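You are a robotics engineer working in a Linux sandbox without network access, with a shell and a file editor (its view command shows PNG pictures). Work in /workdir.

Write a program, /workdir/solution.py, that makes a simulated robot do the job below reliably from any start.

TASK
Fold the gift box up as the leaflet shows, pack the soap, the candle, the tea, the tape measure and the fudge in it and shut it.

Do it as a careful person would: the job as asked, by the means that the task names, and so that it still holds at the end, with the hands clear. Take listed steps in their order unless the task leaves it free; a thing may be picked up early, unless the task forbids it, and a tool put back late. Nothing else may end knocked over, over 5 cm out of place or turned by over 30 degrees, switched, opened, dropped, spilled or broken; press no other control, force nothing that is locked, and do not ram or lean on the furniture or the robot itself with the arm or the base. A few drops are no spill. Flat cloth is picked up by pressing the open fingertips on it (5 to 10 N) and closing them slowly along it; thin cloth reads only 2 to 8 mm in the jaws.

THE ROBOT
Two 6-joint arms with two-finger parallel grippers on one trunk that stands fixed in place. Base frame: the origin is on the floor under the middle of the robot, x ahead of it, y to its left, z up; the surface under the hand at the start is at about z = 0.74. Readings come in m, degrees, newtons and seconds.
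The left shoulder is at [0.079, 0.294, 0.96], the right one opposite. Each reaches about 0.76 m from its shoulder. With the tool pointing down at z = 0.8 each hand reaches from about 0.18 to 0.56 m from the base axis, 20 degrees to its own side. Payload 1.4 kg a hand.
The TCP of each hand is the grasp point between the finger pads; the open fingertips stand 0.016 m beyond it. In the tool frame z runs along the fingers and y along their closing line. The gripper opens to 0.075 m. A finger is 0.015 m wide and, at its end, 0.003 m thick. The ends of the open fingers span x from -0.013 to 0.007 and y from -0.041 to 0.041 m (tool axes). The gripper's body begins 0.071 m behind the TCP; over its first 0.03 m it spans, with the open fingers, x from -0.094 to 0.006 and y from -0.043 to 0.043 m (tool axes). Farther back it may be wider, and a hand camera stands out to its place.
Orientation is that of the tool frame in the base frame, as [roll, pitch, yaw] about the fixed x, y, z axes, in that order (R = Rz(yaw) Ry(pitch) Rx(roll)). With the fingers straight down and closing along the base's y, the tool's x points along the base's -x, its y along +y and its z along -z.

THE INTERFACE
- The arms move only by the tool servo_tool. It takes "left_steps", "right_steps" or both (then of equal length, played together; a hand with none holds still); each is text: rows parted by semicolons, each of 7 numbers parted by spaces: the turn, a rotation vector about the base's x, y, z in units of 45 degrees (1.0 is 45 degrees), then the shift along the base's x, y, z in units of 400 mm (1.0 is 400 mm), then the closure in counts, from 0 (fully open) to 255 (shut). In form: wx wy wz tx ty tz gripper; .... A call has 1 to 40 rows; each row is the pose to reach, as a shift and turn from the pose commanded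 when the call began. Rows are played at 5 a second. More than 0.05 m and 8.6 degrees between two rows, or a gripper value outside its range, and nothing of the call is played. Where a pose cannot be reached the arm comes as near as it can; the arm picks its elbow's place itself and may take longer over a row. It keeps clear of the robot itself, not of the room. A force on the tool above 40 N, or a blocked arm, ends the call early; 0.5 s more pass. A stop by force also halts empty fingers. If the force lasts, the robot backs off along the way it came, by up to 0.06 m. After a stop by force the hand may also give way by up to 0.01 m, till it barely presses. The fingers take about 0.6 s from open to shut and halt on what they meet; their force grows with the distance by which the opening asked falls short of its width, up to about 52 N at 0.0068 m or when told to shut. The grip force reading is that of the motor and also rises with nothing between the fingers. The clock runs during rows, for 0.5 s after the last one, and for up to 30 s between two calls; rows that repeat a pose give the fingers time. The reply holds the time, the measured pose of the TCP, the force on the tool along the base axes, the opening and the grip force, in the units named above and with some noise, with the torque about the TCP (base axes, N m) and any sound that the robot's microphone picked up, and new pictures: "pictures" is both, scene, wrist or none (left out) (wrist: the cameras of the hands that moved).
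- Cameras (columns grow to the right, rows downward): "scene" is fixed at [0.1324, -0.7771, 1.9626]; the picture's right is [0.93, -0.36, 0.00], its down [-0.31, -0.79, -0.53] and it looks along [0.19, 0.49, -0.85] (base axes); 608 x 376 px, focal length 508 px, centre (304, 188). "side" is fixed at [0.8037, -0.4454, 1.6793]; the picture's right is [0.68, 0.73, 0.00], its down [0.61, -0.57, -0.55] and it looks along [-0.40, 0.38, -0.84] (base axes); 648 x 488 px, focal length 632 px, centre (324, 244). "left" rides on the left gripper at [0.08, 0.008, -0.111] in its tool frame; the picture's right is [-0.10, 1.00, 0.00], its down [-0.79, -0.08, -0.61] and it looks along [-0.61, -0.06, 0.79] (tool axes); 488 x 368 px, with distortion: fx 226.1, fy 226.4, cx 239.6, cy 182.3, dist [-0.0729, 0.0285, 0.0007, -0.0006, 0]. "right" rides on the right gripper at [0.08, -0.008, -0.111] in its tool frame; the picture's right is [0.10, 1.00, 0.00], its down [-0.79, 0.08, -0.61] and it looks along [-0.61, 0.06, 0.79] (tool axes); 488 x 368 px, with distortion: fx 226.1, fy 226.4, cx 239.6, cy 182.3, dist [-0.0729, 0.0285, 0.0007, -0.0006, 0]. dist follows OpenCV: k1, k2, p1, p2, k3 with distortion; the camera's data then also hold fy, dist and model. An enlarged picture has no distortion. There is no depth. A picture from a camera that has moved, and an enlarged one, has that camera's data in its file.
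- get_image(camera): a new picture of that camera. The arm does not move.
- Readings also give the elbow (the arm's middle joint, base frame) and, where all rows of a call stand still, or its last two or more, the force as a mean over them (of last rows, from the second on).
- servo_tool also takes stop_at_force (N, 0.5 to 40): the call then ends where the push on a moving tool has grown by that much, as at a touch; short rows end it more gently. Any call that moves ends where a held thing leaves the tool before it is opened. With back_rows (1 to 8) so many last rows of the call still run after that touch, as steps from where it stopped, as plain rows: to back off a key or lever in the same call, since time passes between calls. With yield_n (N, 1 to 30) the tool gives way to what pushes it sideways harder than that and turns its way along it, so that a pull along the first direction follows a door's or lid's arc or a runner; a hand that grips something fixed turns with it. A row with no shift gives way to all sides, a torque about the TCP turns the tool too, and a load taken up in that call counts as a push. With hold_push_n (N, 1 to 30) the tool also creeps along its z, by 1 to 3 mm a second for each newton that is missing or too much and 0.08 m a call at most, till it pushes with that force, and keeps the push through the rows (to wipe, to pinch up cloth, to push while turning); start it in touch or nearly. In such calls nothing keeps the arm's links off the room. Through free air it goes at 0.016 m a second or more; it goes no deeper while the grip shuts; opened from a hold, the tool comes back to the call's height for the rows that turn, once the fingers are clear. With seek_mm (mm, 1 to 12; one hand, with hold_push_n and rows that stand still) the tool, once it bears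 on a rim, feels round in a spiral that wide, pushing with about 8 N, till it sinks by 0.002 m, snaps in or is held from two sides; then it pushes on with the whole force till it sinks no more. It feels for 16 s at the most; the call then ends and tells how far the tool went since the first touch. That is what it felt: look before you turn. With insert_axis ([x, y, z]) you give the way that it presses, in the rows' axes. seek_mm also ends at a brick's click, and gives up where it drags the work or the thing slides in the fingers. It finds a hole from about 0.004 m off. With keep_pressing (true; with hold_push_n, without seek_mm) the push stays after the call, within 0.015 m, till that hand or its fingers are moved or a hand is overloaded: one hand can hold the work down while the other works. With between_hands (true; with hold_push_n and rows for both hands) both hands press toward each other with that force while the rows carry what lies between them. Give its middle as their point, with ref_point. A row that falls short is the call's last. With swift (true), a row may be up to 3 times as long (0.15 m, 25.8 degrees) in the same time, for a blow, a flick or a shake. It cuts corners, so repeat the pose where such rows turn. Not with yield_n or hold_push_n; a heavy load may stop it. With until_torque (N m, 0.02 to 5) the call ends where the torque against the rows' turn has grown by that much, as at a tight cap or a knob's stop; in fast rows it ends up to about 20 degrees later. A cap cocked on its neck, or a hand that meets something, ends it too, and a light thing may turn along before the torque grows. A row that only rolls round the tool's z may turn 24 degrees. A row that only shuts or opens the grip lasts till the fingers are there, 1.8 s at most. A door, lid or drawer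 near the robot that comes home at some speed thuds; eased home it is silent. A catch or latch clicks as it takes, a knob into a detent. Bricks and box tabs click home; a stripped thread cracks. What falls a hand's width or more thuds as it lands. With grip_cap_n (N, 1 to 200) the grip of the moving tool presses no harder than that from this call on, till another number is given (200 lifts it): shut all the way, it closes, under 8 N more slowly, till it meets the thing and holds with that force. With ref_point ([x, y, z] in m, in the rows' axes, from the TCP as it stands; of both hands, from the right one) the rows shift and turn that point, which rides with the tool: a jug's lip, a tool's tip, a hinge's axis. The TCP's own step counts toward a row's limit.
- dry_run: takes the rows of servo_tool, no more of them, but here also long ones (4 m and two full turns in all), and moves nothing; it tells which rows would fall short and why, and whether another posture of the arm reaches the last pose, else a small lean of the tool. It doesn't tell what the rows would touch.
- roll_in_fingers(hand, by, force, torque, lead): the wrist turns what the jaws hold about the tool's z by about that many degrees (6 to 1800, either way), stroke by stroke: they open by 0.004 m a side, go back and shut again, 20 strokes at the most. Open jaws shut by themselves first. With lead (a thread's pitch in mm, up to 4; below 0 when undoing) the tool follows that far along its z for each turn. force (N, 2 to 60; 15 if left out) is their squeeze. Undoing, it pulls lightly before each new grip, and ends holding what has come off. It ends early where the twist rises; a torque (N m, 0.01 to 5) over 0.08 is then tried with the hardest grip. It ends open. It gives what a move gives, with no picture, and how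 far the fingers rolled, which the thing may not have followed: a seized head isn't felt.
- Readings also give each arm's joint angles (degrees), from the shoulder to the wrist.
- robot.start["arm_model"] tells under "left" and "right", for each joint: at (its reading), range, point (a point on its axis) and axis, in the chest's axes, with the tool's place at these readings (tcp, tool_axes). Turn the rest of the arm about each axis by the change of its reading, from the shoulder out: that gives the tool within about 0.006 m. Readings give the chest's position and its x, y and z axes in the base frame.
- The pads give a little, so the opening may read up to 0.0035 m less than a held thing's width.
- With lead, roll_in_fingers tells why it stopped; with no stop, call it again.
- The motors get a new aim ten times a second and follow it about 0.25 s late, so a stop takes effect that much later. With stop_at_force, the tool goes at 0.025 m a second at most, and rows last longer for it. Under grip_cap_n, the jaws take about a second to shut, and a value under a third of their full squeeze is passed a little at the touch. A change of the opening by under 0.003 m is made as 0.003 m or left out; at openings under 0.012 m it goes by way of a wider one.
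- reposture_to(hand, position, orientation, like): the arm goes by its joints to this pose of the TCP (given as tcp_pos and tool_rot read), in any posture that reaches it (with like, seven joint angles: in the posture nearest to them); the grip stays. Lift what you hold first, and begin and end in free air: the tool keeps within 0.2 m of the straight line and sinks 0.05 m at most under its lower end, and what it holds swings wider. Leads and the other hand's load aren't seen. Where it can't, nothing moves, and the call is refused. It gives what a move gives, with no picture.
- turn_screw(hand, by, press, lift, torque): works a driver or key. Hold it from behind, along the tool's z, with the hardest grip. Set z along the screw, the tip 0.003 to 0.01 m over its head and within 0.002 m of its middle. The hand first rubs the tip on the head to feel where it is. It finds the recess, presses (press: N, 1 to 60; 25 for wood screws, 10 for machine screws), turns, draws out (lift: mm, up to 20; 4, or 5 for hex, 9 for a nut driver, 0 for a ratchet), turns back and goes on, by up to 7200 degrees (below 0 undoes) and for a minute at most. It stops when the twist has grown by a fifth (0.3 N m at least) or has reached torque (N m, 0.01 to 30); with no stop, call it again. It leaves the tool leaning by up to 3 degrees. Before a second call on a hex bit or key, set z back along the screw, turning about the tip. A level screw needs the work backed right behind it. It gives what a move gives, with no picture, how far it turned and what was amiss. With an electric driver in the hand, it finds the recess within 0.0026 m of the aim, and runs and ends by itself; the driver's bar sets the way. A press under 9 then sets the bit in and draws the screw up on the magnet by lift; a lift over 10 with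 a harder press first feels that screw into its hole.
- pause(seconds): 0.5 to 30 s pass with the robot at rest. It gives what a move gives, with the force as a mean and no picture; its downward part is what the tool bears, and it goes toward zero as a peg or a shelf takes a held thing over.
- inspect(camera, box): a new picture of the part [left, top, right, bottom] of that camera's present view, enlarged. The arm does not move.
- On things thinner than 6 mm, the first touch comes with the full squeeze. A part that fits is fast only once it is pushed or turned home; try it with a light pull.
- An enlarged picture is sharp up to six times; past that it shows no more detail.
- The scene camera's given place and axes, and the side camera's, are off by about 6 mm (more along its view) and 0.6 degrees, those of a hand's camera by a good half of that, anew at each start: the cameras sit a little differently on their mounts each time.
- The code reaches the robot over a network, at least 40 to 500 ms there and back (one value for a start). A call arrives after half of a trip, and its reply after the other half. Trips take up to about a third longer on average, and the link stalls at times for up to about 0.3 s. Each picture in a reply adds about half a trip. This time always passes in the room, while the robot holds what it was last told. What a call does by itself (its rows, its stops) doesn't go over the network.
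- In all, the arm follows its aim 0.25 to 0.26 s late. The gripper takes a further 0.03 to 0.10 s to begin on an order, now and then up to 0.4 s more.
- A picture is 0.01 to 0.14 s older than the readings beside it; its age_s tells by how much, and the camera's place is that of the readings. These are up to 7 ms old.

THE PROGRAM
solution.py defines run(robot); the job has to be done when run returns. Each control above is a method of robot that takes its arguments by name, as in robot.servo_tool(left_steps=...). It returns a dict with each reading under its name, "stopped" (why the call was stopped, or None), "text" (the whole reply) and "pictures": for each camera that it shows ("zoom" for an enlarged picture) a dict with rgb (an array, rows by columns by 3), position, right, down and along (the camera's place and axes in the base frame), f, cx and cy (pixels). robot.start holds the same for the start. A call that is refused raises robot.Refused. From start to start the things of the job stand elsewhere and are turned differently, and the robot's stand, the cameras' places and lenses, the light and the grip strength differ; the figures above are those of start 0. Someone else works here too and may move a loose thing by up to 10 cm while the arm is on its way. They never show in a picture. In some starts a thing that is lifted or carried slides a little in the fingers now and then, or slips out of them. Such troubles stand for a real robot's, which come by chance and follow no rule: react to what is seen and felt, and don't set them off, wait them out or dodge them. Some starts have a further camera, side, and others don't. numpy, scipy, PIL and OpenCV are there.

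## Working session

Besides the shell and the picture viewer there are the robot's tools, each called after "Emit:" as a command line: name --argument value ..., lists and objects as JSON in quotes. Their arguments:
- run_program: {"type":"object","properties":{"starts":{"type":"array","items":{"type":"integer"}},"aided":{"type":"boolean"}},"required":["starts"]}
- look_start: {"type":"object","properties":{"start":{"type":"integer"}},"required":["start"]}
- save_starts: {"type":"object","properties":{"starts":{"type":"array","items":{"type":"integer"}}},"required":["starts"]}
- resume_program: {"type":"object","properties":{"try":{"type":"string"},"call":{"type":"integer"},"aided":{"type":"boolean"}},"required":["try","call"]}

Start 0 reads:
time_s: 0.0
left_tcp_pos: [0.3453, 0.1951, 0.9524]
left_tool_rot: [179.5, 0.7, 179.6]
left_wrist_force: [-0.6, 0.9, 0.0]
left_wrist_torque: [0.0, 0.0, 0.03]
left_grip_width: 0.075
left_grasp_force: 0.1
left_joint angles: [18.0, 15.8, 0.0, 92.7, 71.0, 90.7, 17.6]
left_elbow: [0.1471, 0.2719, 1.2139]
right_tcp_pos: [0.2679, -0.4588, 0.9508]
right_tool_rot: [179.7, -0.8, 179.5]
right_wrist_force: [-0.2, 0.2, 0.7]
right_wrist_torque: [-0.01, 0.06, -0.02]
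right_grip_width: 0.075
right_grasp_force: 0.2
right_joint angles: [-32.1, 6.8, 0.0, 104.2, 69.9, 90.2, -31.7]
right_elbow: [0.1031, -0.3269, 1.2222]
chest position: [0.0001, -0.0001, 0.9601]
chest axes: [[1.0, -0.0004, 0.0], [0.0004, 1.0, 0.0], [0.0, 0.0, 1.0]]
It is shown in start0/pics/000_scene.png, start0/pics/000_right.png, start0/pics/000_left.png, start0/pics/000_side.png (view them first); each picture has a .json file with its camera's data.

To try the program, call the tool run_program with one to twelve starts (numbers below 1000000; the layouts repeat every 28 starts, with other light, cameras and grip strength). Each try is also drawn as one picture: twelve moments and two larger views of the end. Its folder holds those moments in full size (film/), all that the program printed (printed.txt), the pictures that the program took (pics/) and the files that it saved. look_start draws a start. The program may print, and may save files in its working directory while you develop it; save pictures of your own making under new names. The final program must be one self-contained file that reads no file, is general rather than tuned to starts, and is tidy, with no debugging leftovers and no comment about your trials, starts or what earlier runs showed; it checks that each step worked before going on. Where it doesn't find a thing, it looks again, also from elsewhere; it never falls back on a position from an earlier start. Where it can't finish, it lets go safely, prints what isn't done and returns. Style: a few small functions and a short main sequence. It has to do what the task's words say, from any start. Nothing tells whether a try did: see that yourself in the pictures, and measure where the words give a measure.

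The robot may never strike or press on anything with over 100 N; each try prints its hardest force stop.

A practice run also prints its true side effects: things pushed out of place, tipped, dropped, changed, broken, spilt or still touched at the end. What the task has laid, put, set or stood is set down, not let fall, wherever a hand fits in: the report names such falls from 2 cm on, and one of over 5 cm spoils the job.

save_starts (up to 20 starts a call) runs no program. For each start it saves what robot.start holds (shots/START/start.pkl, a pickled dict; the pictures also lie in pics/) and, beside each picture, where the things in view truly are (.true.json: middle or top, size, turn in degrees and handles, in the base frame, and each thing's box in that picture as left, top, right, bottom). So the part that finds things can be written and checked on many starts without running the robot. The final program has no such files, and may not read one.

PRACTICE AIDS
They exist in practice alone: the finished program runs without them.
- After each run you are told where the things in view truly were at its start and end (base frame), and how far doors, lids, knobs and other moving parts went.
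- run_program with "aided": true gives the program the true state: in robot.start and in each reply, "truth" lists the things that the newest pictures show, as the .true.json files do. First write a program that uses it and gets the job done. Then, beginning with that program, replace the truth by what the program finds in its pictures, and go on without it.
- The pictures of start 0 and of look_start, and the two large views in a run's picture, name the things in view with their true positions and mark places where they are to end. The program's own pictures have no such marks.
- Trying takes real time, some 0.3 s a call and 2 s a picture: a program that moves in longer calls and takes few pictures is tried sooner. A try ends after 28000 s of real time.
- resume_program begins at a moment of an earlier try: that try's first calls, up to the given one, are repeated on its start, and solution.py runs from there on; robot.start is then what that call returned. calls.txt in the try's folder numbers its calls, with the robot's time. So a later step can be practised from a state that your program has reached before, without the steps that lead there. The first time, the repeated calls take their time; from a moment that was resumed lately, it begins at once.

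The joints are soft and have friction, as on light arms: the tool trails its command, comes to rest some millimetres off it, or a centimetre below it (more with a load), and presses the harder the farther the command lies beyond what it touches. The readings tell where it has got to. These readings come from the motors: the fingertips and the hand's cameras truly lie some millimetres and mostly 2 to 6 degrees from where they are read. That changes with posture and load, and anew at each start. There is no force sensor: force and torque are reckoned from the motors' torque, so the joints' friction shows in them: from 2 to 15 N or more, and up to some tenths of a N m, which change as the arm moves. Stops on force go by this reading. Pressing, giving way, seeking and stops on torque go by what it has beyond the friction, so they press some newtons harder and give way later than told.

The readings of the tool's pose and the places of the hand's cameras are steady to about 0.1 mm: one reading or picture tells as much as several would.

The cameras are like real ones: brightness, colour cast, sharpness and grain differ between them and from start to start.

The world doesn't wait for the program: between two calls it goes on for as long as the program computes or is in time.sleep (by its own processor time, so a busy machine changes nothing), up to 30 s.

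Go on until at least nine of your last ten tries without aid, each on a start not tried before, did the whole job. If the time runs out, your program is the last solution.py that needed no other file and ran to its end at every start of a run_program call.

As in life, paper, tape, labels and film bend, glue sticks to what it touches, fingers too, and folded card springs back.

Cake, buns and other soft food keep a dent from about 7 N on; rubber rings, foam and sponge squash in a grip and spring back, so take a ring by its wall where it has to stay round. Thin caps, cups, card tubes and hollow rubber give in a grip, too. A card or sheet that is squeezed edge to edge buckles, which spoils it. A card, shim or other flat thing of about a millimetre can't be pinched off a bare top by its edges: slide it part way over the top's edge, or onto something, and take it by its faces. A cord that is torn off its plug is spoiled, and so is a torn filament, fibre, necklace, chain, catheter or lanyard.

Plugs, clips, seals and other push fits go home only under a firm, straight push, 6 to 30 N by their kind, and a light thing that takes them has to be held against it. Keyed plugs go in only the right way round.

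```bash
cd /workdir; ls -laR . | head -60; nproc; free -g; python3 -V; pip list 2>/dev/null
```

```text
.:
total 16
drwxr-xr-x  4 agent agent 4096 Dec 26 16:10 .
drwxr-xr-x 22 root  root  4096 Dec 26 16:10 ..
drwxr-xr-x  2 agent agent 4096 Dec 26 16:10 pics
drwxr-xr-x  3 agent agent 4096 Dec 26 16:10 start0

./pics:
total 8
drwxr-xr-x 2 agent agent 4096 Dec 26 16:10 .
drwxr-xr-x 4 agent agent 4096 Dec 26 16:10 ..

./start0:
total 12
drwxr-xr-x 3 agent agent 4096 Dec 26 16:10 .
drwxr-xr-x 4 agent agent 4096 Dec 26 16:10 ..
drwxr-xr-x 2 agent agent 4096 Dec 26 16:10 pics

./start0/pics:
total 1260
drwxr-xr-x 2 agent agent   4096 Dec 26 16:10 .
drwxr-xr-x 3 agent agent   4096 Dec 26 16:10 ..
-rw-r--r-- 1 agent agent    275 Jan  1  1970 000_left.json
-rw-r--r-- 1 agent agent 283150 Jan  1  1970 000_left.png
-rw-r--r-- 1 agent agent    278 Jan  1  1970 000_right.json
-rw-r--r-- 1 agent agent 223527 Jan  1  1970 000_right.png
-rw-r--r-- 1 agent agent    199 Jan  1  1970 000_scene.json
-rw-r--r-- 1 agent agent 348697 Jan  1  1970 000_scene.png
-rw-r--r-- 1 agent agent    193 Jan  1  1970 000_side.json
-rw-r--r-- 1 agent agent 398933 Jan  1  1970 000_side.png
2
               total        used        free      shared  buff/cache   available
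Mem:               3           0           3           0           0           3
Swap:              0           0           0
Python 3.13.15
```

View /workdir/start0/pics/000_scene.png

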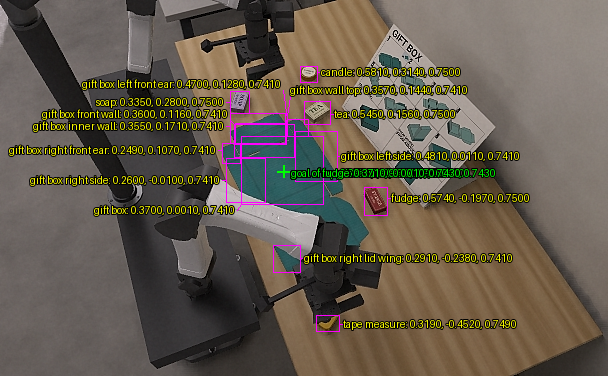

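View /workdir/start0/pics/000_side.png

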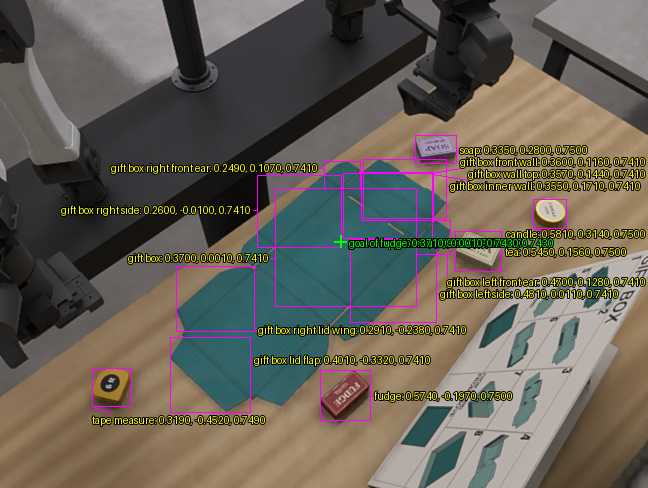

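View /workdir/start0/pics/000_left.png

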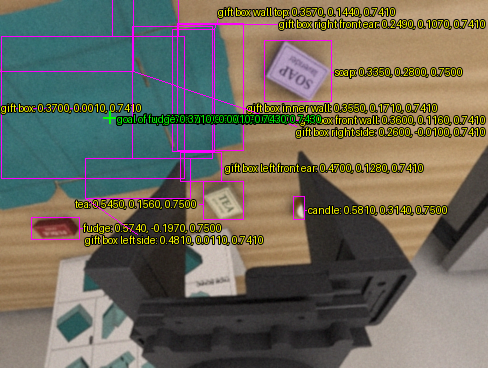

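View /workdir/start0/pics/000_right.png

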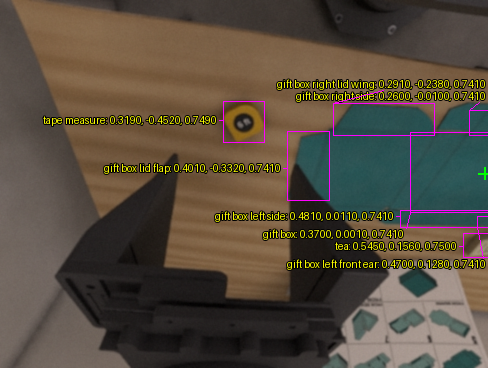

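Emit:
save_starts --starts '[0,1,2,3,4,5,6,7,8,9,10,11,12,13,14,15,16,17,18,19]'

```text
shots/0: start.pkl, pics/000_scene.true.json, pics/000_right.true.json, pics/000_left.true.json, pics/000_side.true.json
shots/1: start.pkl, pics/000_scene.true.json, pics/000_right.true.json, pics/000_left.true.json, pics/000_side.true.json
shots/2: start.pkl, pics/000_scene.true.json, pics/000_right.true.json, pics/000_left.true.json, pics/000_side.true.json
shots/3: start.pkl, pics/000_scene.true.json, pics/000_right.true.json, pics/000_left.true.json, pics/000_side.true.json
shots/4: start.pkl, pics/000_scene.true.json, pics/000_right.true.json, pics/000_left.true.json, pics/000_side.true.json
shots/5: start.pkl, pics/000_scene.true.json, pics/000_right.true.json, pics/000_left.true.json, pics/000_side.true.json
shots/6: start.pkl, pics/000_scene.true.json, pics/000_right.true.json, pics/000_left.true.json, pics/000_side.true.json
shots/7: start.pkl, pics/000_scene.true.json, pics/000_right.true.json, pics/000_left.true.json, pics/000_side.true.json
shots/8: start.pkl, pics/000_scene.true.json, pics/000_right.true.json, pics/000_left.true.json, pics/000_side.true.json
shots/9: start.pkl, pics/000_scene.true.json, pics/000_right.true.json, pics/000_left.true.json, pics/000_side.true.json
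shots/10: start.pkl, pics/000_scene.true.json, pics/000_right.true.json, pics/000_left.true.json, pics/000_side.true.json
shots/11: start.pkl, pics/000_scene.true.json, pics/000_right.true.json, pics/000_left.true.json, pics/000_side.true.json
shots/12: start.pkl, pics/000_scene.true.json, pics/000_right.true.json, pics/000_left.true.json, pics/000_side.true.json
shots/13: start.pkl, pics/000_scene.true.json, pics/000_right.true.json, pics/000_left.true.json, pics/000_side.true.json
shots/14: start.pkl, pics/000_scene.true.json, pics/000_right.true.json, pics/000_left.true.json, pics/000_side.true.json
shots/15: start.pkl, pics/000_scene.true.json, pics/000_right.true.json, pics/000_left.true.json, pics/000_side.true.json
shots/16: start.pkl, pics/000_scene.true.json, pics/000_right.true.json, pics/000_left.true.json, pics/000_side.true.json
shots/17: start.pkl, pics/000_scene.true.json, pics/000_right.true.json, pics/000_left.true.json, pics/000_side.true.json
shots/18: start.pkl, pics/000_scene.true.json, pics/000_right.true.json, pics/000_left.true.json, pics/000_side.true.json
shots/19: start.pkl, pics/000_scene.true.json, pics/000_right.true.json, pics/000_left.true.json, pics/000_side.true.json
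```

```bash
cd /workdir; cat start0/pics/*.json; python3 -c "
import numpy, scipy, cv2, PIL
print(numpy.__version__, scipy.__version__, cv2.__version__, PIL.__version__)
import pkgutil
print([m.name for m in pkgutil.iter_modules() if not m.name.startswith('_')])
"; which gcc g++ cc
```

```text
{"position": [0.2631, 0.2021, 1.062], "right": [0.1036, 0.9946, 0.01], "down": [0.7784, -0.0874, 0.6217], "along": [0.6192, -0.0565, -0.7832], "f": 226.1, "cx": 239.6, "cy": 182.3, "fy": 226.4, "dist": [-0.0729, 0.0285, 0.0007, -0.0006, 0], "model": "radial", "age_s": 0.105}{"position": [0.1891, -0.4667, 1.0622], "right": [-0.0906, 0.9959, 0.0067], "down": [0.7959, 0.0685, 0.6015], "along": [0.5985, 0.0599, -0.7989], "f": 226.1, "cx": 239.6, "cy": 182.3, "fy": 226.4, "dist": [-0.0729, 0.0285, 0.0007, -0.0006, 0], "model": "radial", "age_s": 0.097}{"position": [0.1324, -0.7771, 1.9626], "right": [0.9317, -0.3633, 0.0], "down": [-0.3089, -0.7921, -0.5264], "along": [0.1912, 0.4905, -0.8502], "f": 507.6, "cx": 304.0, "cy": 188.0, "age_s": 0.105}{"position": [0.8037, -0.4454, 1.6793], "right": [0.6835, 0.73, 0.0], "down": [0.61, -0.5711, -0.5493], "along": [-0.401, 0.3754, -0.8356], "f": 631.5, "cx": 324.0, "cy": 244.0, "age_s": 0.079}2.3.5 1.16.1 4.12.0 12.3.0
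['cv2', 'robot_link', 'abc', 'antigravity', 'argparse', 'ast', 'asyncio', 'base64', 'bdb', 'bisect', 'bz2', 'cProfile', 'calendar', 'cmd', 'code', 'codecs', 'codeop', 'collections', 'colorsys', 'compileall', 'concurrent', 'configparser', 'contextlib', 'contextvars', 'copy', 'copyreg', 'csv', 'ctypes', 'curses', 'dataclasses', 'datetime', 'dbm', 'decimal', 'difflib', 'dis', 'doctest', 'email', 'encodings', 'ensurepip', 'enum', 'filecmp', 'fileinput', 'fnmatch', 'fractions', 'ftplib', 'functools', 'genericpath', 'getopt', 'getpass', 'gettext', 'glob', 'graphlib', 'gzip', 'hashlib', 'heapq', 'hmac', 'html', 'http', 'idlelib', 'imaplib', 'importlib', 'inspect', 'io', 'ipaddress', 'json', 'keyword', 'linecache', 'locale', 'logging', 'lzma', 'mailbox', 'mimetypes', 'modulefinder', 'multiprocessing', 'netrc', 'ntpath', 'nturl2path', 'numbers', 'opcode', 'operator', 'optparse', 'os', 'pathlib', 'pdb', 'pickle', 'pickletools', 'pkgutil', 'platform', 'plistlib', 'poplib', 'posixpath', 'pprint', 'profile', 'pstats', 'pty', 'py_compile', 'pyclbr', 'pydoc', 'pydoc_data', 'queue', 'quopri', 'random', 're', 'reprlib', 'rlcompleter', 'runpy', 'sched', 'secrets', 'selectors', 'shelve', 'shlex', 'shutil', 'signal', 'site', 'smtplib', 'socket', 'socketserver', 'sqlite3', 'sre_compile', 'sre_constants', 'sre_parse', 'ssl', 'stat', 'statistics', 'string', 'stringprep', 'struct', 'subprocess', 'symtable', 'sysconfig', 'tabnanny', 'tarfile', 'tempfile', 'test', 'textwrap', 'this', 'threading', 'timeit', 'tkinter', 'token', 'tokenize', 'tomllib', 'trace', 'traceback', 'tracemalloc', 'tty', 'turtle', 'turtledemo', 'types', 'typing', 'unittest', 'urllib', 'uuid', 'venv', 'warnings', 'wave', 'weakref', 'webbrowser', 'wsgiref', 'xml', 'xmlrpc', 'zipapp', 'zipfile', 'zipimport', 'zoneinfo', 'array',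 'binascii', 'cmath', 'fcntl', 'grp', 'math', 'mmap', 'pyexpat', 'readline', 'resource', 'select', 'syslog', 'termios', 'unicodedata', 'xxlimited', 'xxlimited_35', 'xxsubtype', 'zlib', 'OpenGL', 'PIL', 'absl', 'etils', 'fsspec', 'glfw', 'importlib_resources', 'mujoco', 'numpy', 'scipy', 'typing_extensions', 'zipp']which: no gcc in (/usr/local/sbin:/usr/local/bin:/usr/sbin:/usr/bin:/sbin:/bin)
which: no g++ in (/usr/local/sbin:/usr/local/bin:/usr/sbin:/usr/bin:/sbin:/bin)
which: no cc in (/usr/local/sbin:/usr/local/bin:/usr/sbin:/usr/bin:/sbin:/bin)
```

```bash
cd /workdir; ls -R shots/0; cat shots/0/pics/000_side.true.json; echo; python3 -c "
import pickle
d=pickle.load(open('shots/0/start.pkl','rb'))
for k,v in d.items():
    if k=='pictures':
        for c,p in v.items(): print(c,{a:(b.shape if hasattr(b,'shape') else b) for a,b in p.items()})
    else: print(k,':',v)
"
```

```text
shots/0:
pics
start.pkl

shots/0/pics:
000_left.json
000_left.png
000_left.true.json
000_right.json
000_right.png
000_right.true.json
000_scene.json
000_scene.png
000_scene.true.json
000_side.json
000_side.png
000_side.true.json
{"time_s": 0.0, "things": [{"name": "gift box", "centre": [0.37, 0.001, 0.741], "size": [0.173, 0.183, 0.003], "yaw": -175.0, "tilt": 0, "foot_top_z": [0.74, 0.743], "box": [275, 188, 416, 306]}, {"name": "soap", "centre": [0.335, 0.28, 0.75], "size": [0.07, 0.045, 0.02], "yaw": -122.0, "tilt": 0, "foot_top_z": [0.74, 0.76], "box": [415, 135, 456, 163]}, {"name": "gift box inside", "top": [0.371, -0.001, 0.743], "size": [0.146, 0.146], "yaw": -175.0}, {"name": "candle", "centre": [0.581, 0.314, 0.75], "size": [0.054, 0.054, 0.02], "yaw": -38.0, "tilt": 0, "foot_top_z": [0.74, 0.76], "box": [533, 199, 566, 228]}, {"name": "tea", "centre": [0.545, 0.156, 0.75], "size":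 [0.066, 0.048, 0.02], "yaw": 18.0, "tilt": 0, "foot_top_z": [0.74, 0.76], "box": [455, 231, 501, 271]}, {"name": "tape measure", "centre": [0.319, -0.452, 0.749], "size": [0.05, 0.048, 0.019], "yaw": 124.0, "tilt": 0, "foot_top_z": [0.74, 0.759], "box": [92, 368, 131, 406]}, {"name": "fudge", "centre": [0.574, -0.197, 0.75], "size": [0.072, 0.036, 0.02], "yaw": -90.0, "tilt": 0, "foot_top_z": [0.74, 0.76], "box": [320, 370, 370, 420]}, {"name": "gift box inner wall", "centre": [0.355, 0.171, 0.741], "handles": [[0.353, 0.187, 0.741]], "moves": "turns", "axis": [1.0, 0.09, 0.0], "pivot": [0.357, 0.147, 0.741], "now": 0.0, "shut_open": [90.0, 0.0], "box": [363, 159, 446, 218]}, {"name": "gift box wall top", "centre": [0.357, 0.144, 0.741], "moves": "turns", "axis": [1.0, 0.09, 0.0], "pivot": [0.358, 0.141, 0.741], "now": -0.0, "shut_open": [90.0, 0.0], "box": [361, 172, 433, 220]}, {"name": "gift box front wall", "centre": [0.36, 0.116, 0.741], "moves": "turns", "axis": [1.0, 0.09, 0.0], "pivot": [0.362, 0.092, 0.741], "now": -0.0, "shut_open": [90.0, 0.0], "box": [343, 173, 432, 238]}, {"name": "gift box right front ear", "centre": [0.249, 0.107, 0.741], "handles": [[0.251, 0.13, 0.741]], "moves": "turns", "axis": [1.0, 0.09, 0.0], "pivot": [0.251, 0.078, 0.741], "now": -0.0, "shut_open": [90.0, 0.0], "box": [324, 161, 360, 188]}, {"name": "gift box left front ear", "centre": [0.47, 0.128, 0.741], "handles": [[0.458, 0.149, 0.741]], "moves": "turns", "axis": [1.0, 0.09, 0.0], "pivot": [0.474, 0.099, 0.741], "now": -0.0, "shut_open": [90.0, 0.0], "box": [416, 220, 450, 254]}, {"name": "gift box lid flap", "centre": [0.401, -0.332, 0.741], "handles": [[0.402, -0.345, 0.741]], "moves": "turns", "axis": [-1.0, -0.09, 0.0], "pivot": [0.399, -0.312, 0.741], "now": 0.0, "shut_open":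 [90.0, 0.0], "box": [170, 337, 250, 412]}, {"name": "gift box right side", "centre": [0.26, -0.01, 0.741], "moves": "turns", "axis": [-0.09, 1.0, 0.0], "pivot": [0.284, -0.007, 0.741], "now": 0.0, "shut_open": [90.0, 0.0], "box": [257, 175, 341, 247]}, {"name": "gift box right lid wing", "centre": [0.291, -0.238, 0.741], "handles": [[0.278, -0.251, 0.741]], "moves": "turns", "axis": [-0.09, 1.0, 0.0], "pivot": [0.309, -0.233, 0.741], "now": 0.0, "shut_open": [90.0, 0.0], "box": [176, 266, 254, 331]}, {"name": "gift box left side", "centre": [0.481, 0.011, 0.741], "moves": "turns", "axis": [0.09, -1.0, 0.0], "pivot": [0.457, 0.008, 0.741], "now": 0.0, "shut_open": [90.0, 0.0], "box": [350, 239, 436, 322]}]}
stopped : None
text : time_s: 0.0
left_tcp_pos: [0.3453, 0.1951, 0.9524]
left_tool_rot: [179.5, 0.7, 179.6]
left_wrist_force: [-0.6, 0.9, 0.0]
left_wrist_torque: [0.0, 0.0, 0.03]
left_grip_width: 0.075
left_grasp_force: 0.1
left_joint angles: [18.0, 15.8, 0.0, 92.7, 71.0, 90.7, 17.6]
left_elbow: [0.1471, 0.2719, 1.2139]
right_tcp_pos: [0.2679, -0.4588, 0.9508]
right_tool_rot: [179.7, -0.8, 179.5]
right_wrist_force: [-0.2, 0.2, 0.7]
right_wrist_torque: [-0.01, 0.06, -0.02]
right_grip_width: 0.075
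right_grasp_force: 0.2
right_joint angles: [-32.1, 6.8, 0.0, 104.2, 69.9, 90.2, -31.7]
right_elbow: [0.1031, -0.3269, 1.2222]
chest position: [0.0001, -0.0001, 0.9601]
chest axes: [[1.0, -0.0004, 0.0], [0.0004, 1.0, 0.0], [0.0, 0.0, 1.0]]
time_s : 0.0
left_tcp_pos : [0.3453, 0.1951, 0.9524]
left_tool_rot : [179.5, 0.7, 179.6]
left_wrist_force : [-0.6, 0.9, 0.0]
left_wrist_torque : [0.0, 0.0, 0.03]
left_grip_width : 0.075
left_grasp_force : 0.1
left_joint angles : [18.0, 15.8, 0.0, 92.7, 71.0, 90.7, 17.6]
left_elbow : [0.1471, 0.2719, 1.2139]
right_tcp_pos : [0.2679, -0.4588, 0.9508]
right_tool_rot : [179.7, -0.8, 179.5]
right_wrist_force : [-0.2, 0.2, 0.7]
right_wrist_torque : [-0.01, 0.06, -0.02]
right_grip_width : 0.075
right_grasp_force : 0.2
right_joint angles : [-32.1, 6.8, 0.0, 104.2, 69.9, 90.2, -31.7]
right_elbow : [0.1031, -0.3269, 1.2222]
chest position : [0.0001, -0.0001, 0.9601]
chest axes : [[1.0, -0.0004, 0.0], [0.0004, 1.0, 0.0], [0.0, 0.0, 1.0]]
scene {'position': (3,), 'right': (3,), 'down': (3,), 'along': (3,), 'f': 507.6, 'cx': 304.0, 'cy': 188.0, 'age_s': 0.105, 'rgb': (376, 608, 3)}
right {'position': (3,), 'right': (3,), 'down': (3,), 'along': (3,), 'f': 226.1, 'cx': 239.6, 'cy': 182.3, 'fy': 226.4, 'dist': (5,), 'model': 'radial', 'age_s': 0.097, 'rgb': (368, 488, 3)}
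left {'position': (3,), 'right': (3,), 'down': (3,), 'along': (3,), 'f': 226.1, 'cx': 239.6, 'cy': 182.3, 'fy': 226.4, 'dist': (5,), 'model': 'radial', 'age_s': 0.105, 'rgb': (368, 488, 3)}
side {'position': (3,), 'right': (3,), 'down': (3,), 'along': (3,), 'f': 631.5, 'cx': 324.0, 'cy': 244.0, 'age_s': 0.079, 'rgb': (488, 648, 3)}
arm_model : {'left': {'at': [18.02, 15.8, 0.0, 92.71, 70.99, 90.7, 17.62], 'range': [[-148.0, 173.0], [-88.0, 118.0], [0.0, 0.0], [2.0, 175.0], [-88.0, 88.0], [2.0, 178.0], [-118.0, 118.0]], 'point': [[0.06, 0.3, -0.0409], [0.079, 0.2938, 0.0], [0.079, 0.2938, 0.0], [0.1474, 0.2716, 0.254], [0.3864, 0.1938, 0.2332], [0.4246, 0.1814, 0.1595], [0.3875, 0.1939, 0.1239]], 'axis': [[0.0, 0.0, -1.0], [0.3093, 0.951, 0.0], [0.0, 0.0, 0.0], [0.3093, 0.951, 0.0], [0.3093, 0.951, 0.0], [0.9509, -0.3093, 0.0089], [-0.0122, -0.0088, 0.9999]], 'slides': [False, False, False, False, False, False, False], 'tcp': [0.3451, 0.1954, -0.0076], 'tool_axes': [[-0.9999, 0.007, -0.0122], [0.0068, 0.9999, 0.0089], [0.0122, 0.0088, -0.9999]]}, 'right': {'at': [-32.12, 6.82, 0.0, 104.15, 69.89, 90.2, -31.68], 'range': [[-148.0, 173.0], [-88.0, 118.0], [0.0, 0.0], [2.0, 175.0], [-88.0, 88.0], [2.0, 178.0], [-118.0, 118.0]], 'point': [[0.06, -0.3, -0.0409], [0.077, -0.3106, 0.0], [0.077, -0.3106, 0.0], [0.1035, -0.3273, 0.2621], [0.3155, -0.4603, 0.2304], [0.348, -0.4807, 0.1558], [0.314, -0.4596, 0.1211]], 'axis': [[0.0, 0.0, 1.0], [0.5316, 0.847, 0.0], [0.0, 0.0, 0.0], [0.5316, 0.847, 0.0], [0.5316, 0.847, 0.0], [-0.8469, 0.5316, 0.0152], [-0.0147, 0.0051, -0.9999]], 'slides': [False, False, False, False, False, False, False], 'tcp': [0.2681, -0.4586, -0.0092], 'tool_axes': [[-0.9999, 0.0075, 0.0148], [0.0076, 1.0, 0.005], [-0.0147, 0.0051, -0.9999]]}}
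```

Emit:
save_starts --starts '[20,21,22,23,24,25,26,27]'

```text
shots/20: start.pkl, pics/000_scene.true.json, pics/000_right.true.json, pics/000_left.true.json, pics/000_side.true.json
shots/21: start.pkl, pics/000_scene.true.json, pics/000_right.true.json, pics/000_left.true.json, pics/000_side.true.json
shots/22: start.pkl, pics/000_scene.true.json, pics/000_right.true.json, pics/000_left.true.json, pics/000_side.true.json
shots/23: start.pkl, pics/000_scene.true.json, pics/000_right.true.json, pics/000_left.true.json, pics/000_side.true.json
shots/24: start.pkl, pics/000_scene.true.json, pics/000_right.true.json, pics/000_left.true.json, pics/000_side.true.json
shots/25: start.pkl, pics/000_scene.true.json, pics/000_right.true.json, pics/000_left.true.json, pics/000_side.true.json
shots/26: start.pkl, pics/000_scene.true.json, pics/000_right.true.json, pics/000_left.true.json, pics/000_side.true.json
shots/27: start.pkl, pics/000_scene.true.json, pics/000_right.true.json, pics/000_left.true.json, pics/000_side.true.json
```

```bash
cd /workdir; mkdir -p tmp; python3 -c "
import pickle, json, glob, numpy as np
from PIL import Image
ims=[]
for s in range(28):
    d=pickle.load(open(f'shots/{s}/start.pkl','rb'))
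    th={}
    for f in glob.glob(f'shots/{s}/pics/*.true.json'):
        for t in json.load(open(f))['things']: th[t['name']]=t
    b=th['gift box']
    print(s, list(d['pictures']), 'box',b['centre'],b['size'],b['yaw'], 'L',d['left_tcp_pos'],'R',d['right_tcp_pos'], d['chest position'])
    print('    ',' '.join(f\"{n}:{th[n]['centre'][:2]},{th[n]['yaw']},{th[n]['size']}\" for n in ['soap','candle','tea','tape measure','fudge'] if n in th))
    ims.append(d['pictures']['scene']['rgb'])
    if s==0: print(th.keys())
for k in range(3):
    W=Image.new('RGB',(608*3,376*4))
    for i,im in enumerate(ims[k*12:k*12+12]):
        W.paste(Image.fromarray(im),((i%3)*608,(i//3)*376))
    W.save(f'tmp/scenes{k}.png')
"
```

```text
0 ['scene', 'right', 'left', 'side'] box [0.37, 0.001, 0.741] [0.173, 0.183, 0.003] -175.0 L [0.3453, 0.1951, 0.9524] R [0.2679, -0.4588, 0.9508] [0.0001, -0.0001, 0.9601]
     soap:[0.335, 0.28],-122.0,[0.07, 0.045, 0.02] candle:[0.581, 0.314],-38.0,[0.054, 0.054, 0.02] tea:[0.545, 0.156],18.0,[0.066, 0.048, 0.02] tape measure:[0.319, -0.452],124.0,[0.05, 0.048, 0.019] fudge:[0.574, -0.197],-90.0,[0.072, 0.036, 0.02]
dict_keys(['gift box', 'soap', 'gift box inside', 'candle', 'tea', 'tape measure', 'fudge', 'gift box inner wall', 'gift box wall top', 'gift box front wall', 'gift box right front ear', 'gift box left front ear', 'gift box lid flap', 'gift box right side', 'gift box right lid wing', 'gift box left side'])
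1 ['scene', 'right', 'left', 'side'] box [0.38, 0.093, 0.741] [0.173, 0.183, 0.003] 156.0 L [0.2862, 0.1741, 0.9917] R [0.3648, -0.4627, 0.9507] [-0.0, 0.0001, 0.9602]
     soap:[0.312, 0.461],132.0,[0.07, 0.045, 0.02] candle:[0.427, 0.374],95.0,[0.054, 0.054, 0.02] tea:[0.545, 0.331],177.0,[0.066, 0.048, 0.02] tape measure:[0.326, -0.393],-90.0,[0.05, 0.048, 0.019] fudge:[0.54, -0.351],144.0,[0.072, 0.036, 0.02]
2 ['scene', 'right', 'left', 'side'] box [0.548, 0.108, 0.741] [0.173, 0.183, 0.003] 154.0 L [0.2254, 0.5051, 0.9961] R [0.2905, -0.4159, 1.0023] [0.0, 0.0, 0.9601]
     soap:[0.561, 0.434],-79.0,[0.07, 0.045, 0.02] candle:[0.529, 0.333],-179.0,[0.054, 0.054, 0.02] tea:[0.461, 0.45],66.0,[0.066, 0.048, 0.02] tape measure:[0.502, -0.271],-123.0,[0.05, 0.048, 0.019] fudge:[0.723, -0.326],108.0,[0.072, 0.036, 0.02]
3 ['scene', 'right', 'left', 'side'] box [0.401, 0.141, 0.741] [0.173, 0.183, 0.003] -175.0 L [0.3653, 0.3133, 0.9511] R [0.3026, -0.3878, 0.9502] [0.0, -0.0001, 0.96]
     soap:[0.341, 0.383],49.0,[0.07, 0.045, 0.02] candle:[0.473, 0.549],-160.0,[0.054, 0.054, 0.02] tea:[0.447, 0.423],102.0,[0.066, 0.048, 0.02] tape measure:[0.409, -0.384],166.0,[0.05, 0.048, 0.019] fudge:[0.347, -0.302],177.0,[0.072, 0.036, 0.02]
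4 ['scene', 'right', 'left', 'side'] box [0.444, 0.082, 0.741] [0.173, 0.183, 0.003] -149.0 L [0.2668, 0.578, 0.9507] R [0.267, -0.0515, 0.9946] [0.0, 0.0001, 0.9599]
     soap:[0.673, 0.398],-88.0,[0.07, 0.045, 0.02] candle:[0.528, 0.436],18.0,[0.054, 0.054, 0.02] tea:[0.317, 0.33],-117.0,[0.066, 0.048, 0.02] tape measure:[0.51, -0.372],36.0,[0.05, 0.048, 0.019] fudge:[0.316, -0.167],99.0,[0.072, 0.036, 0.02]
5 ['scene', 'right', 'left', 'side'] box [0.519, -0.098, 0.741] [0.173, 0.183, 0.003] -17.0 L [0.3424, 0.501, 0.9525] R [0.3601, -0.1593, 0.9519] [0.0001, 0.0001, 0.9601]
     soap:[0.387, 0.142],-124.0,[0.07, 0.045, 0.02] candle:[0.553, 0.358],23.0,[0.054, 0.054, 0.02] tea:[0.772, 0.263],-95.0,[0.066, 0.048, 0.02] tape measure:[0.445, -0.361],173.0,[0.05, 0.048, 0.019] fudge:[0.471, -0.449],-72.0,[0.072, 0.036, 0.02]
6 ['scene', 'right', 'left', 'side'] box [0.475, 0.12, 0.741] [0.173, 0.183, 0.003] 156.0 L [0.2116, 0.508, 1.0195] R [0.3722, -0.4486, 0.9502] [0.0003, -0.0001, 0.96]
     soap:[0.416, 0.468],-36.0,[0.07, 0.045, 0.02] candle:[0.592, 0.562],-60.0,[0.054, 0.054, 0.02] tea:[0.753, 0.336],39.0,[0.066, 0.048, 0.02] tape measure:[0.434, -0.286],-128.0,[0.05, 0.048, 0.019] fudge:[0.572, -0.341],95.0,[0.072, 0.036, 0.02]
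7 ['scene', 'right', 'left', 'side'] box [0.442, 0.101, 0.741] [0.173, 0.183, 0.003] -4.0 L [0.3374, 0.2083, 0.951] R [0.3629, -0.4657, 0.9526] [-0.0, -0.0001, 0.96]
     soap:[0.36, 0.45],153.0,[0.07, 0.045, 0.02] candle:[0.269, 0.243],-145.0,[0.054, 0.054, 0.02] tea:[0.62, 0.418],2.0,[0.066, 0.048, 0.02] tape measure:[0.436, -0.398],7.0,[0.05, 0.048, 0.019] fudge:[0.495, -0.316],-62.0,[0.072, 0.036, 0.02]
8 ['scene', 'right', 'left', 'side'] box [0.424, 0.001, 0.741] [0.173, 0.183, 0.003] -173.0 L [0.2712, 0.4562, 0.9787] R [0.35, -0.1819, 0.9507] [-0.0001, -0.0001, 0.9599]
     soap:[0.319, 0.248],177.0,[0.07, 0.045, 0.02] candle:[0.412, 0.268],73.0,[0.054, 0.054, 0.02] tea:[0.542, 0.242],-84.0,[0.066, 0.048, 0.02] tape measure:[0.35, -0.38],42.0,[0.05, 0.048, 0.019] fudge:[0.391, -0.501],57.0,[0.072, 0.036, 0.02]
9 ['scene', 'right', 'left', 'side'] box [0.444, 0.094, 0.741] [0.173, 0.183, 0.003] -162.0 L [0.2703, 0.5783, 0.9512] R [0.2704, -0.035, 0.9509] [0.0, -0.0001, 0.9599]
     soap:[0.428, 0.338],-156.0,[0.07, 0.045, 0.02] candle:[0.647, 0.34],-106.0,[0.054, 0.054, 0.02] tea:[0.467, 0.443],-174.0,[0.066, 0.048, 0.02] tape measure:[0.32, -0.241],-99.0,[0.05, 0.048, 0.019] fudge:[0.573, -0.307],162.0,[0.072, 0.036, 0.02]
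10 ['scene', 'right', 'left', 'side'] box [0.531, 0.075, 0.741] [0.173, 0.183, 0.003] 153.0 L [0.3365, 0.2073, 0.9502] R [0.3102, -0.1193, 0.951] [-0.0001, -0.0001, 0.9601]
     soap:[0.416, 0.338],52.0,[0.07, 0.045, 0.02] candle:[0.667, 0.327],-81.0,[0.054, 0.054, 0.02] tea:[0.563, 0.348],-1.0,[0.066, 0.048, 0.02] tape measure:[0.517, -0.313],-168.0,[0.05, 0.048, 0.019] fudge:[0.736, -0.309],160.0,[0.072, 0.036, 0.02]
11 ['scene', 'right', 'left', 'side'] box [0.433, -0.115, 0.741] [0.173, 0.183, 0.003] -159.0 L [0.2959, 0.4099, 0.9516] R [0.3083, -0.2468, 1.0112] [0.0, -0.0, 0.96]
     soap:[0.449, 0.16],-42.0,[0.07, 0.045, 0.02] candle:[0.572, 0.109],-21.0,[0.054, 0.054, 0.02] tea:[0.41, 0.265],-27.0,[0.066, 0.048, 0.02] tape measure:[0.339, -0.516],0.0,[0.05, 0.048, 0.019] fudge:[0.45, -0.538],-35.0,[0.072, 0.036, 0.02]
12 ['scene', 'right', 'left', 'side'] box [0.378, 0.173, 0.741] [0.173, 0.183, 0.003] 176.0 L [0.2997, 0.3087, 0.9802] R [0.27, -0.0036, 0.9792] [-0.0001, 0.0001, 0.9601]
     soap:[0.385, 0.411],-7.0,[0.07, 0.045, 0.02] candle:[0.35, 0.537],-155.0,[0.054, 0.054, 0.02] tea:[0.618, 0.366],-90.0,[0.066, 0.048, 0.02] tape measure:[0.419, -0.335],119.0,[0.05, 0.048, 0.019] fudge:[0.597, -0.349],56.0,[0.072, 0.036, 0.02]
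13 ['scene', 'right', 'left', 'side'] box [0.376, -0.247, 0.741] [0.173, 0.183, 0.003] 20.0 L [0.2737, 0.0028, 0.9501] R [0.2715, -0.1944, 1.0259] [-0.0001, 0.0, 0.9599]
     soap:[0.318, 0.227],83.0,[0.07, 0.045, 0.02] candle:[0.42, 0.179],41.0,[0.054, 0.054, 0.02] tea:[0.406, 0.364],-57.0,[0.066, 0.048, 0.02] tape measure:[0.476, -0.503],-16.0,[0.05, 0.048, 0.019] fudge:[0.352, -0.525],58.0,[0.072, 0.036, 0.02]
14 ['scene', 'right', 'left', 'side'] box [0.531, -0.108, 0.741] [0.173, 0.183, 0.003] 152.0 L [0.2794, 0.441, 0.976] R [0.2445, -0.482, 1.003] [0.0, 0.0002, 0.96]
     soap:[0.494, 0.195],128.0,[0.07, 0.045, 0.02] candle:[0.385, 0.27],41.0,[0.054, 0.054, 0.02] tea:[0.637, 0.287],-46.0,[0.066, 0.048, 0.02] tape measure:[0.371, -0.559],129.0,[0.05, 0.048, 0.019] fudge:[0.675, -0.342],166.0,[0.072, 0.036, 0.02]
15 ['scene', 'right', 'left', 'side'] box [0.463, -0.051, 0.741] [0.173, 0.183, 0.003] 169.0 L [0.276, 0.445, 0.998] R [0.3088, -0.5434, 0.9526] [0.0002, 0.0002, 0.96]
     soap:[0.407, 0.238],51.0,[0.07, 0.045, 0.02] candle:[0.528, 0.247],22.0,[0.054, 0.054, 0.02] tea:[0.648, 0.237],154.0,[0.066, 0.048, 0.02] tape measure:[0.409, -0.541],-138.0,[0.05, 0.048, 0.019] fudge:[0.655, -0.357],22.0,[0.072, 0.036, 0.02]
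16 ['scene', 'right', 'left', 'side'] box [0.329, 0.12, 0.741] [0.173, 0.183, 0.003] -155.0 L [0.2628, 0.5827, 0.9515] R [0.2687, -0.0472, 0.9508] [0.0002, -0.0, 0.9602]
     soap:[0.357, 0.344],44.0,[0.07, 0.045, 0.02] candle:[0.595, 0.401],-35.0,[0.054, 0.054, 0.02] tea:[0.485, 0.372],-91.0,[0.066, 0.048, 0.02] tape measure:[0.399, -0.37],-25.0,[0.05, 0.048, 0.019] fudge:[0.277, -0.307],-164.0,[0.072, 0.036, 0.02]
17 ['scene', 'right', 'left', 'side'] box [0.459, 0.054, 0.741] [0.173, 0.183, 0.003] -169.0 L [0.3254, 0.5292, 0.9524] R [0.361, -0.1568, 0.951] [-0.0001, -0.0, 0.9598]
     soap:[0.401, 0.303],-60.0,[0.07, 0.045, 0.02] candle:[0.563, 0.3],-89.0,[0.054, 0.054, 0.02] tea:[0.62, 0.197],-64.0,[0.066, 0.048, 0.02] tape measure:[0.397, -0.464],-47.0,[0.05, 0.048, 0.019] fudge:[0.522, -0.453],-89.0,[0.072, 0.036, 0.02]
18 ['scene', 'right', 'left', 'side'] box [0.527, 0.019, 0.741] [0.173, 0.183, 0.003] -166.0 L [0.3288, 0.5182, 0.9524] R [0.2596, -0.4649, 0.9739] [-0.0001, 0.0001, 0.96]
     soap:[0.553, 0.302],-85.0,[0.07, 0.045, 0.02] candle:[0.439, 0.276],-164.0,[0.054, 0.054, 0.02] tea:[0.646, 0.286],-103.0,[0.066, 0.048, 0.02] tape measure:[0.559, -0.436],172.0,[0.05, 0.048, 0.019] fudge:[0.442, -0.535],-137.0,[0.072, 0.036, 0.02]
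19 ['scene', 'right', 'left', 'side'] box [0.456, -0.096, 0.741] [0.173, 0.183, 0.003] -3.0 L [0.3279, 0.5243, 0.9525] R [0.357, -0.1642, 0.9526] [-0.0, -0.0001, 0.96]
     soap:[0.514, 0.315],-95.0,[0.07, 0.045, 0.02] candle:[0.379, 0.367],126.0,[0.054, 0.054, 0.02] tea:[0.669, 0.358],64.0,[0.066, 0.048, 0.02] tape measure:[0.391, -0.378],-149.0,[0.05, 0.048, 0.019] fudge:[0.45, -0.482],-154.0,[0.072, 0.036, 0.02]
20 ['scene', 'right', 'left', 'side'] box [0.457, 0.043, 0.741] [0.173, 0.183, 0.003] -170.0 L [0.2819, 0.1819, 1.0136] R [0.2671, -0.0619, 0.9866] [-0.0, 0.0001, 0.9601]
     soap:[0.365, 0.35],-51.0,[0.07, 0.045, 0.02] candle:[0.325, 0.266],91.0,[0.054, 0.054, 0.02] tea:[0.632, 0.366],50.0,[0.066, 0.048, 0.02] tape measure:[0.339, -0.359],58.0,[0.05, 0.048, 0.019] fudge:[0.51, -0.436],134.0,[0.072, 0.036, 0.02]
21 ['scene', 'right', 'left', 'side'] box [0.438, 0.064, 0.741] [0.173, 0.183, 0.003] -162.0 L [0.3387, 0.2018, 0.951] R [0.2677, -0.0493, 0.9504] [0.0001, -0.0, 0.96]
     soap:[0.365, 0.341],65.0,[0.07, 0.045, 0.02] candle:[0.437, 0.462],-41.0,[0.054, 0.054, 0.02] tea:[0.547, 0.325],30.0,[0.066, 0.048, 0.02] tape measure:[0.327, -0.419],-131.0,[0.05, 0.048, 0.019] fudge:[0.273, -0.215],-91.0,[0.072, 0.036, 0.02]
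22 ['scene', 'right', 'left', 'side'] box [0.438, 0.028, 0.741] [0.173, 0.183, 0.003] 152.0 L [0.257, 0.4654, 0.9674] R [0.3137, -0.1073, 0.9862] [0.0002, 0.0, 0.9602]
     soap:[0.429, 0.29],155.0,[0.07, 0.045, 0.02] candle:[0.679, 0.372],-47.0,[0.054, 0.054, 0.02] tea:[0.679, 0.222],144.0,[0.066, 0.048, 0.02] tape measure:[0.333, -0.38],-37.0,[0.05, 0.048, 0.019] fudge:[0.389, -0.498],120.0,[0.072, 0.036, 0.02]
23 ['scene', 'right', 'left', 'side'] box [0.518, 0.074, 0.741] [0.173, 0.183, 0.003] -178.0 L [0.2832, 0.5669, 0.9508] R [0.2713, -0.04, 0.9831] [0.0, -0.0001, 0.9601]
     soap:[0.545, 0.374],73.0,[0.07, 0.045, 0.02] candle:[0.367, 0.355],-171.0,[0.054, 0.054, 0.02] tea:[0.653, 0.359],104.0,[0.066, 0.048, 0.02] tape measure:[0.354, -0.208],-18.0,[0.05, 0.048, 0.019] fudge:[0.48, -0.419],-148.0,[0.072, 0.036, 0.02]
24 ['scene', 'right', 'left', 'side'] box [0.441, 0.033, 0.741] [0.173, 0.183, 0.003] 168.0 L [0.2897, 0.1685, 0.9793] R [0.2756, -0.4383, 0.9895] [-0.0001, 0.0, 0.9598]
     soap:[0.392, 0.343],-54.0,[0.07, 0.045, 0.02] candle:[0.527, 0.422],-164.0,[0.054, 0.054, 0.02] tea:[0.514, 0.309],-54.0,[0.066, 0.048, 0.02] tape measure:[0.321, -0.412],66.0,[0.05, 0.048, 0.019] fudge:[0.489, -0.393],129.0,[0.072, 0.036, 0.02]
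25 ['scene', 'right', 'left', 'side'] box [0.5, -0.05, 0.741] [0.173, 0.183, 0.003] -165.0 L [0.3433, 0.5004, 0.9521] R [0.3008, -0.1415, 1.0175] [-0.0001, -0.0001, 0.96]
     soap:[0.436, 0.2],74.0,[0.07, 0.045, 0.02] candle:[0.508, 0.364],-154.0,[0.054, 0.054, 0.02] tea:[0.652, 0.126],173.0,[0.066, 0.048, 0.02] tape measure:[0.412, -0.434],176.0,[0.05, 0.048, 0.019] fudge:[0.693, -0.452],98.0,[0.072, 0.036, 0.02]
26 ['scene', 'right', 'left', 'side'] box [0.439, -0.051, 0.741] [0.173, 0.183, 0.003] 175.0 L [0.3269, 0.5252, 0.9529] R [0.2625, -0.4627, 0.9997] [-0.0, 0.0, 0.96]
     soap:[0.389, 0.339],61.0,[0.07, 0.045, 0.02] candle:[0.562, 0.224],-160.0,[0.054, 0.054, 0.02] tea:[0.683, 0.329],-47.0,[0.066, 0.048, 0.02] tape measure:[0.32, -0.5],27.0,[0.05, 0.048, 0.019] fudge:[0.642, -0.237],29.0,[0.072, 0.036, 0.02]
27 ['scene', 'right', 'left', 'side'] box [0.477, -0.166, 0.741] [0.173, 0.183, 0.003] 21.0 L [0.3157, 0.1018, 0.9524] R [0.3584, -0.2308, 0.9518] [0.0, -0.0002, 0.96]
     soap:[0.489, 0.251],31.0,[0.07, 0.045, 0.02] candle:[0.34, 0.194],9.0,[0.054, 0.054, 0.02] tea:[0.363, 0.3],143.0,[0.066, 0.048, 0.02] tape measure:[0.315, -0.419],-104.0,[0.05, 0.048, 0.019] fudge:[0.449, -0.444],28.0,[0.072, 0.036, 0.02]
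```

View /workdir/tmp/scenes0.png

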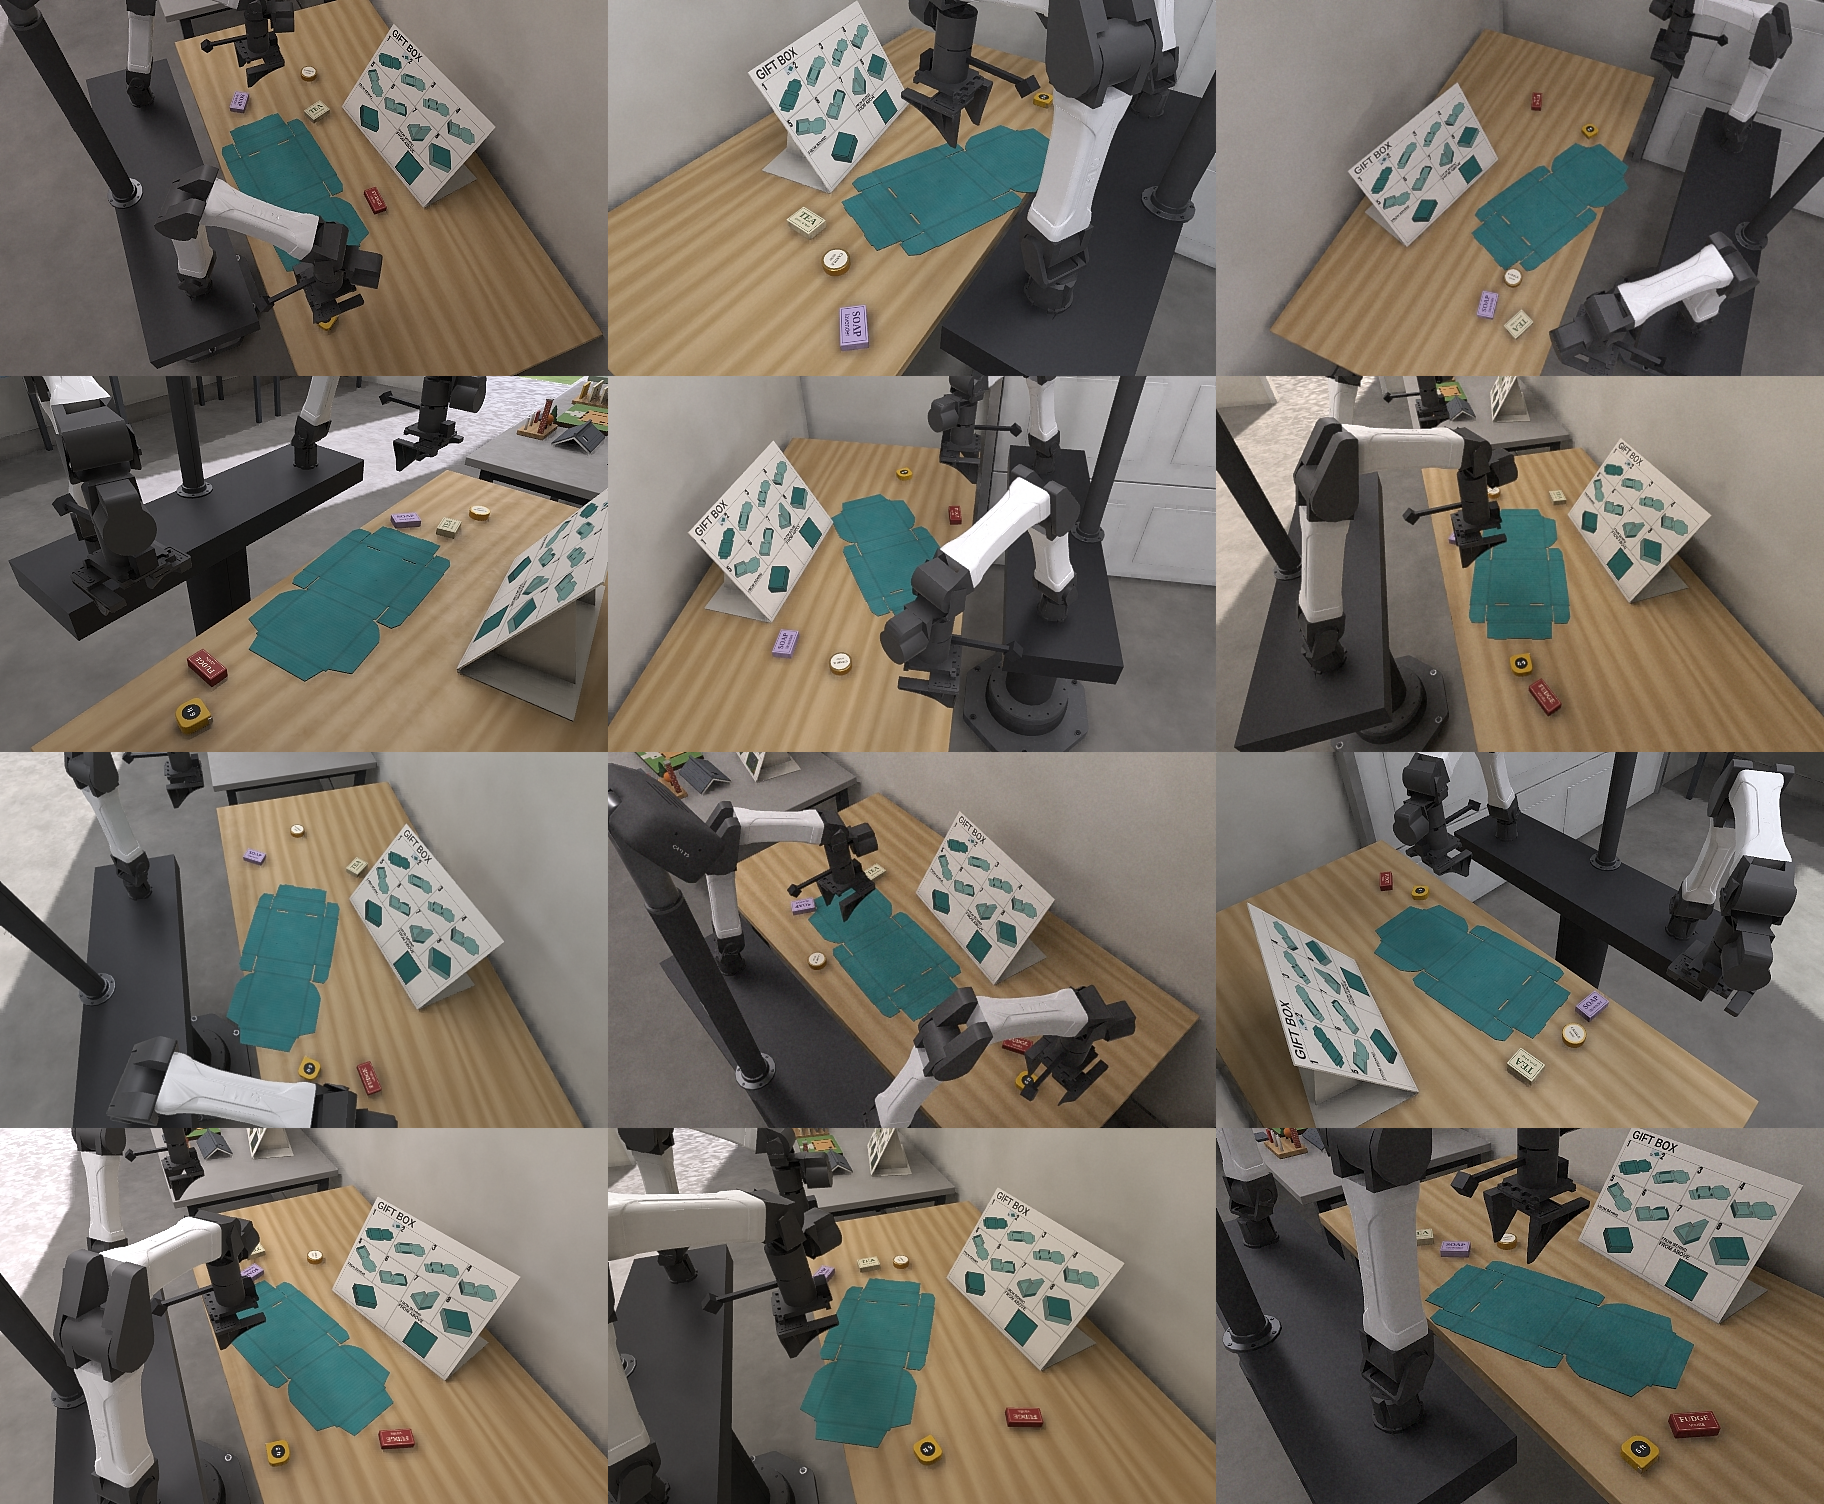

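```bash
cd /workdir; cat > solution.py <<'EOF'
import numpy as np, pickle
from PIL import Image
def run(robot):
    print([m for m in dir(robot) if not m.startswith('_')])
    n=0
    for box in ([380,0,600,200],[385,15,485,80],[470,35,590,110],[380,55,470,120],[450,80,570,150],[380,90,520,180]):
        r=robot.inspect(camera='scene',box=box)
        p=r['pictures']['zoom']
        print({k:(v.shape if hasattr(v,'shape') and v.ndim>1 else v) for k,v in p.items()})
        Image.fromarray(p['rgb']).save(f'leaf{n}.png'); n+=1
    print(r['text'])
    print(robot.start.get('truth'))
EOF
```

```text
(no output)
```

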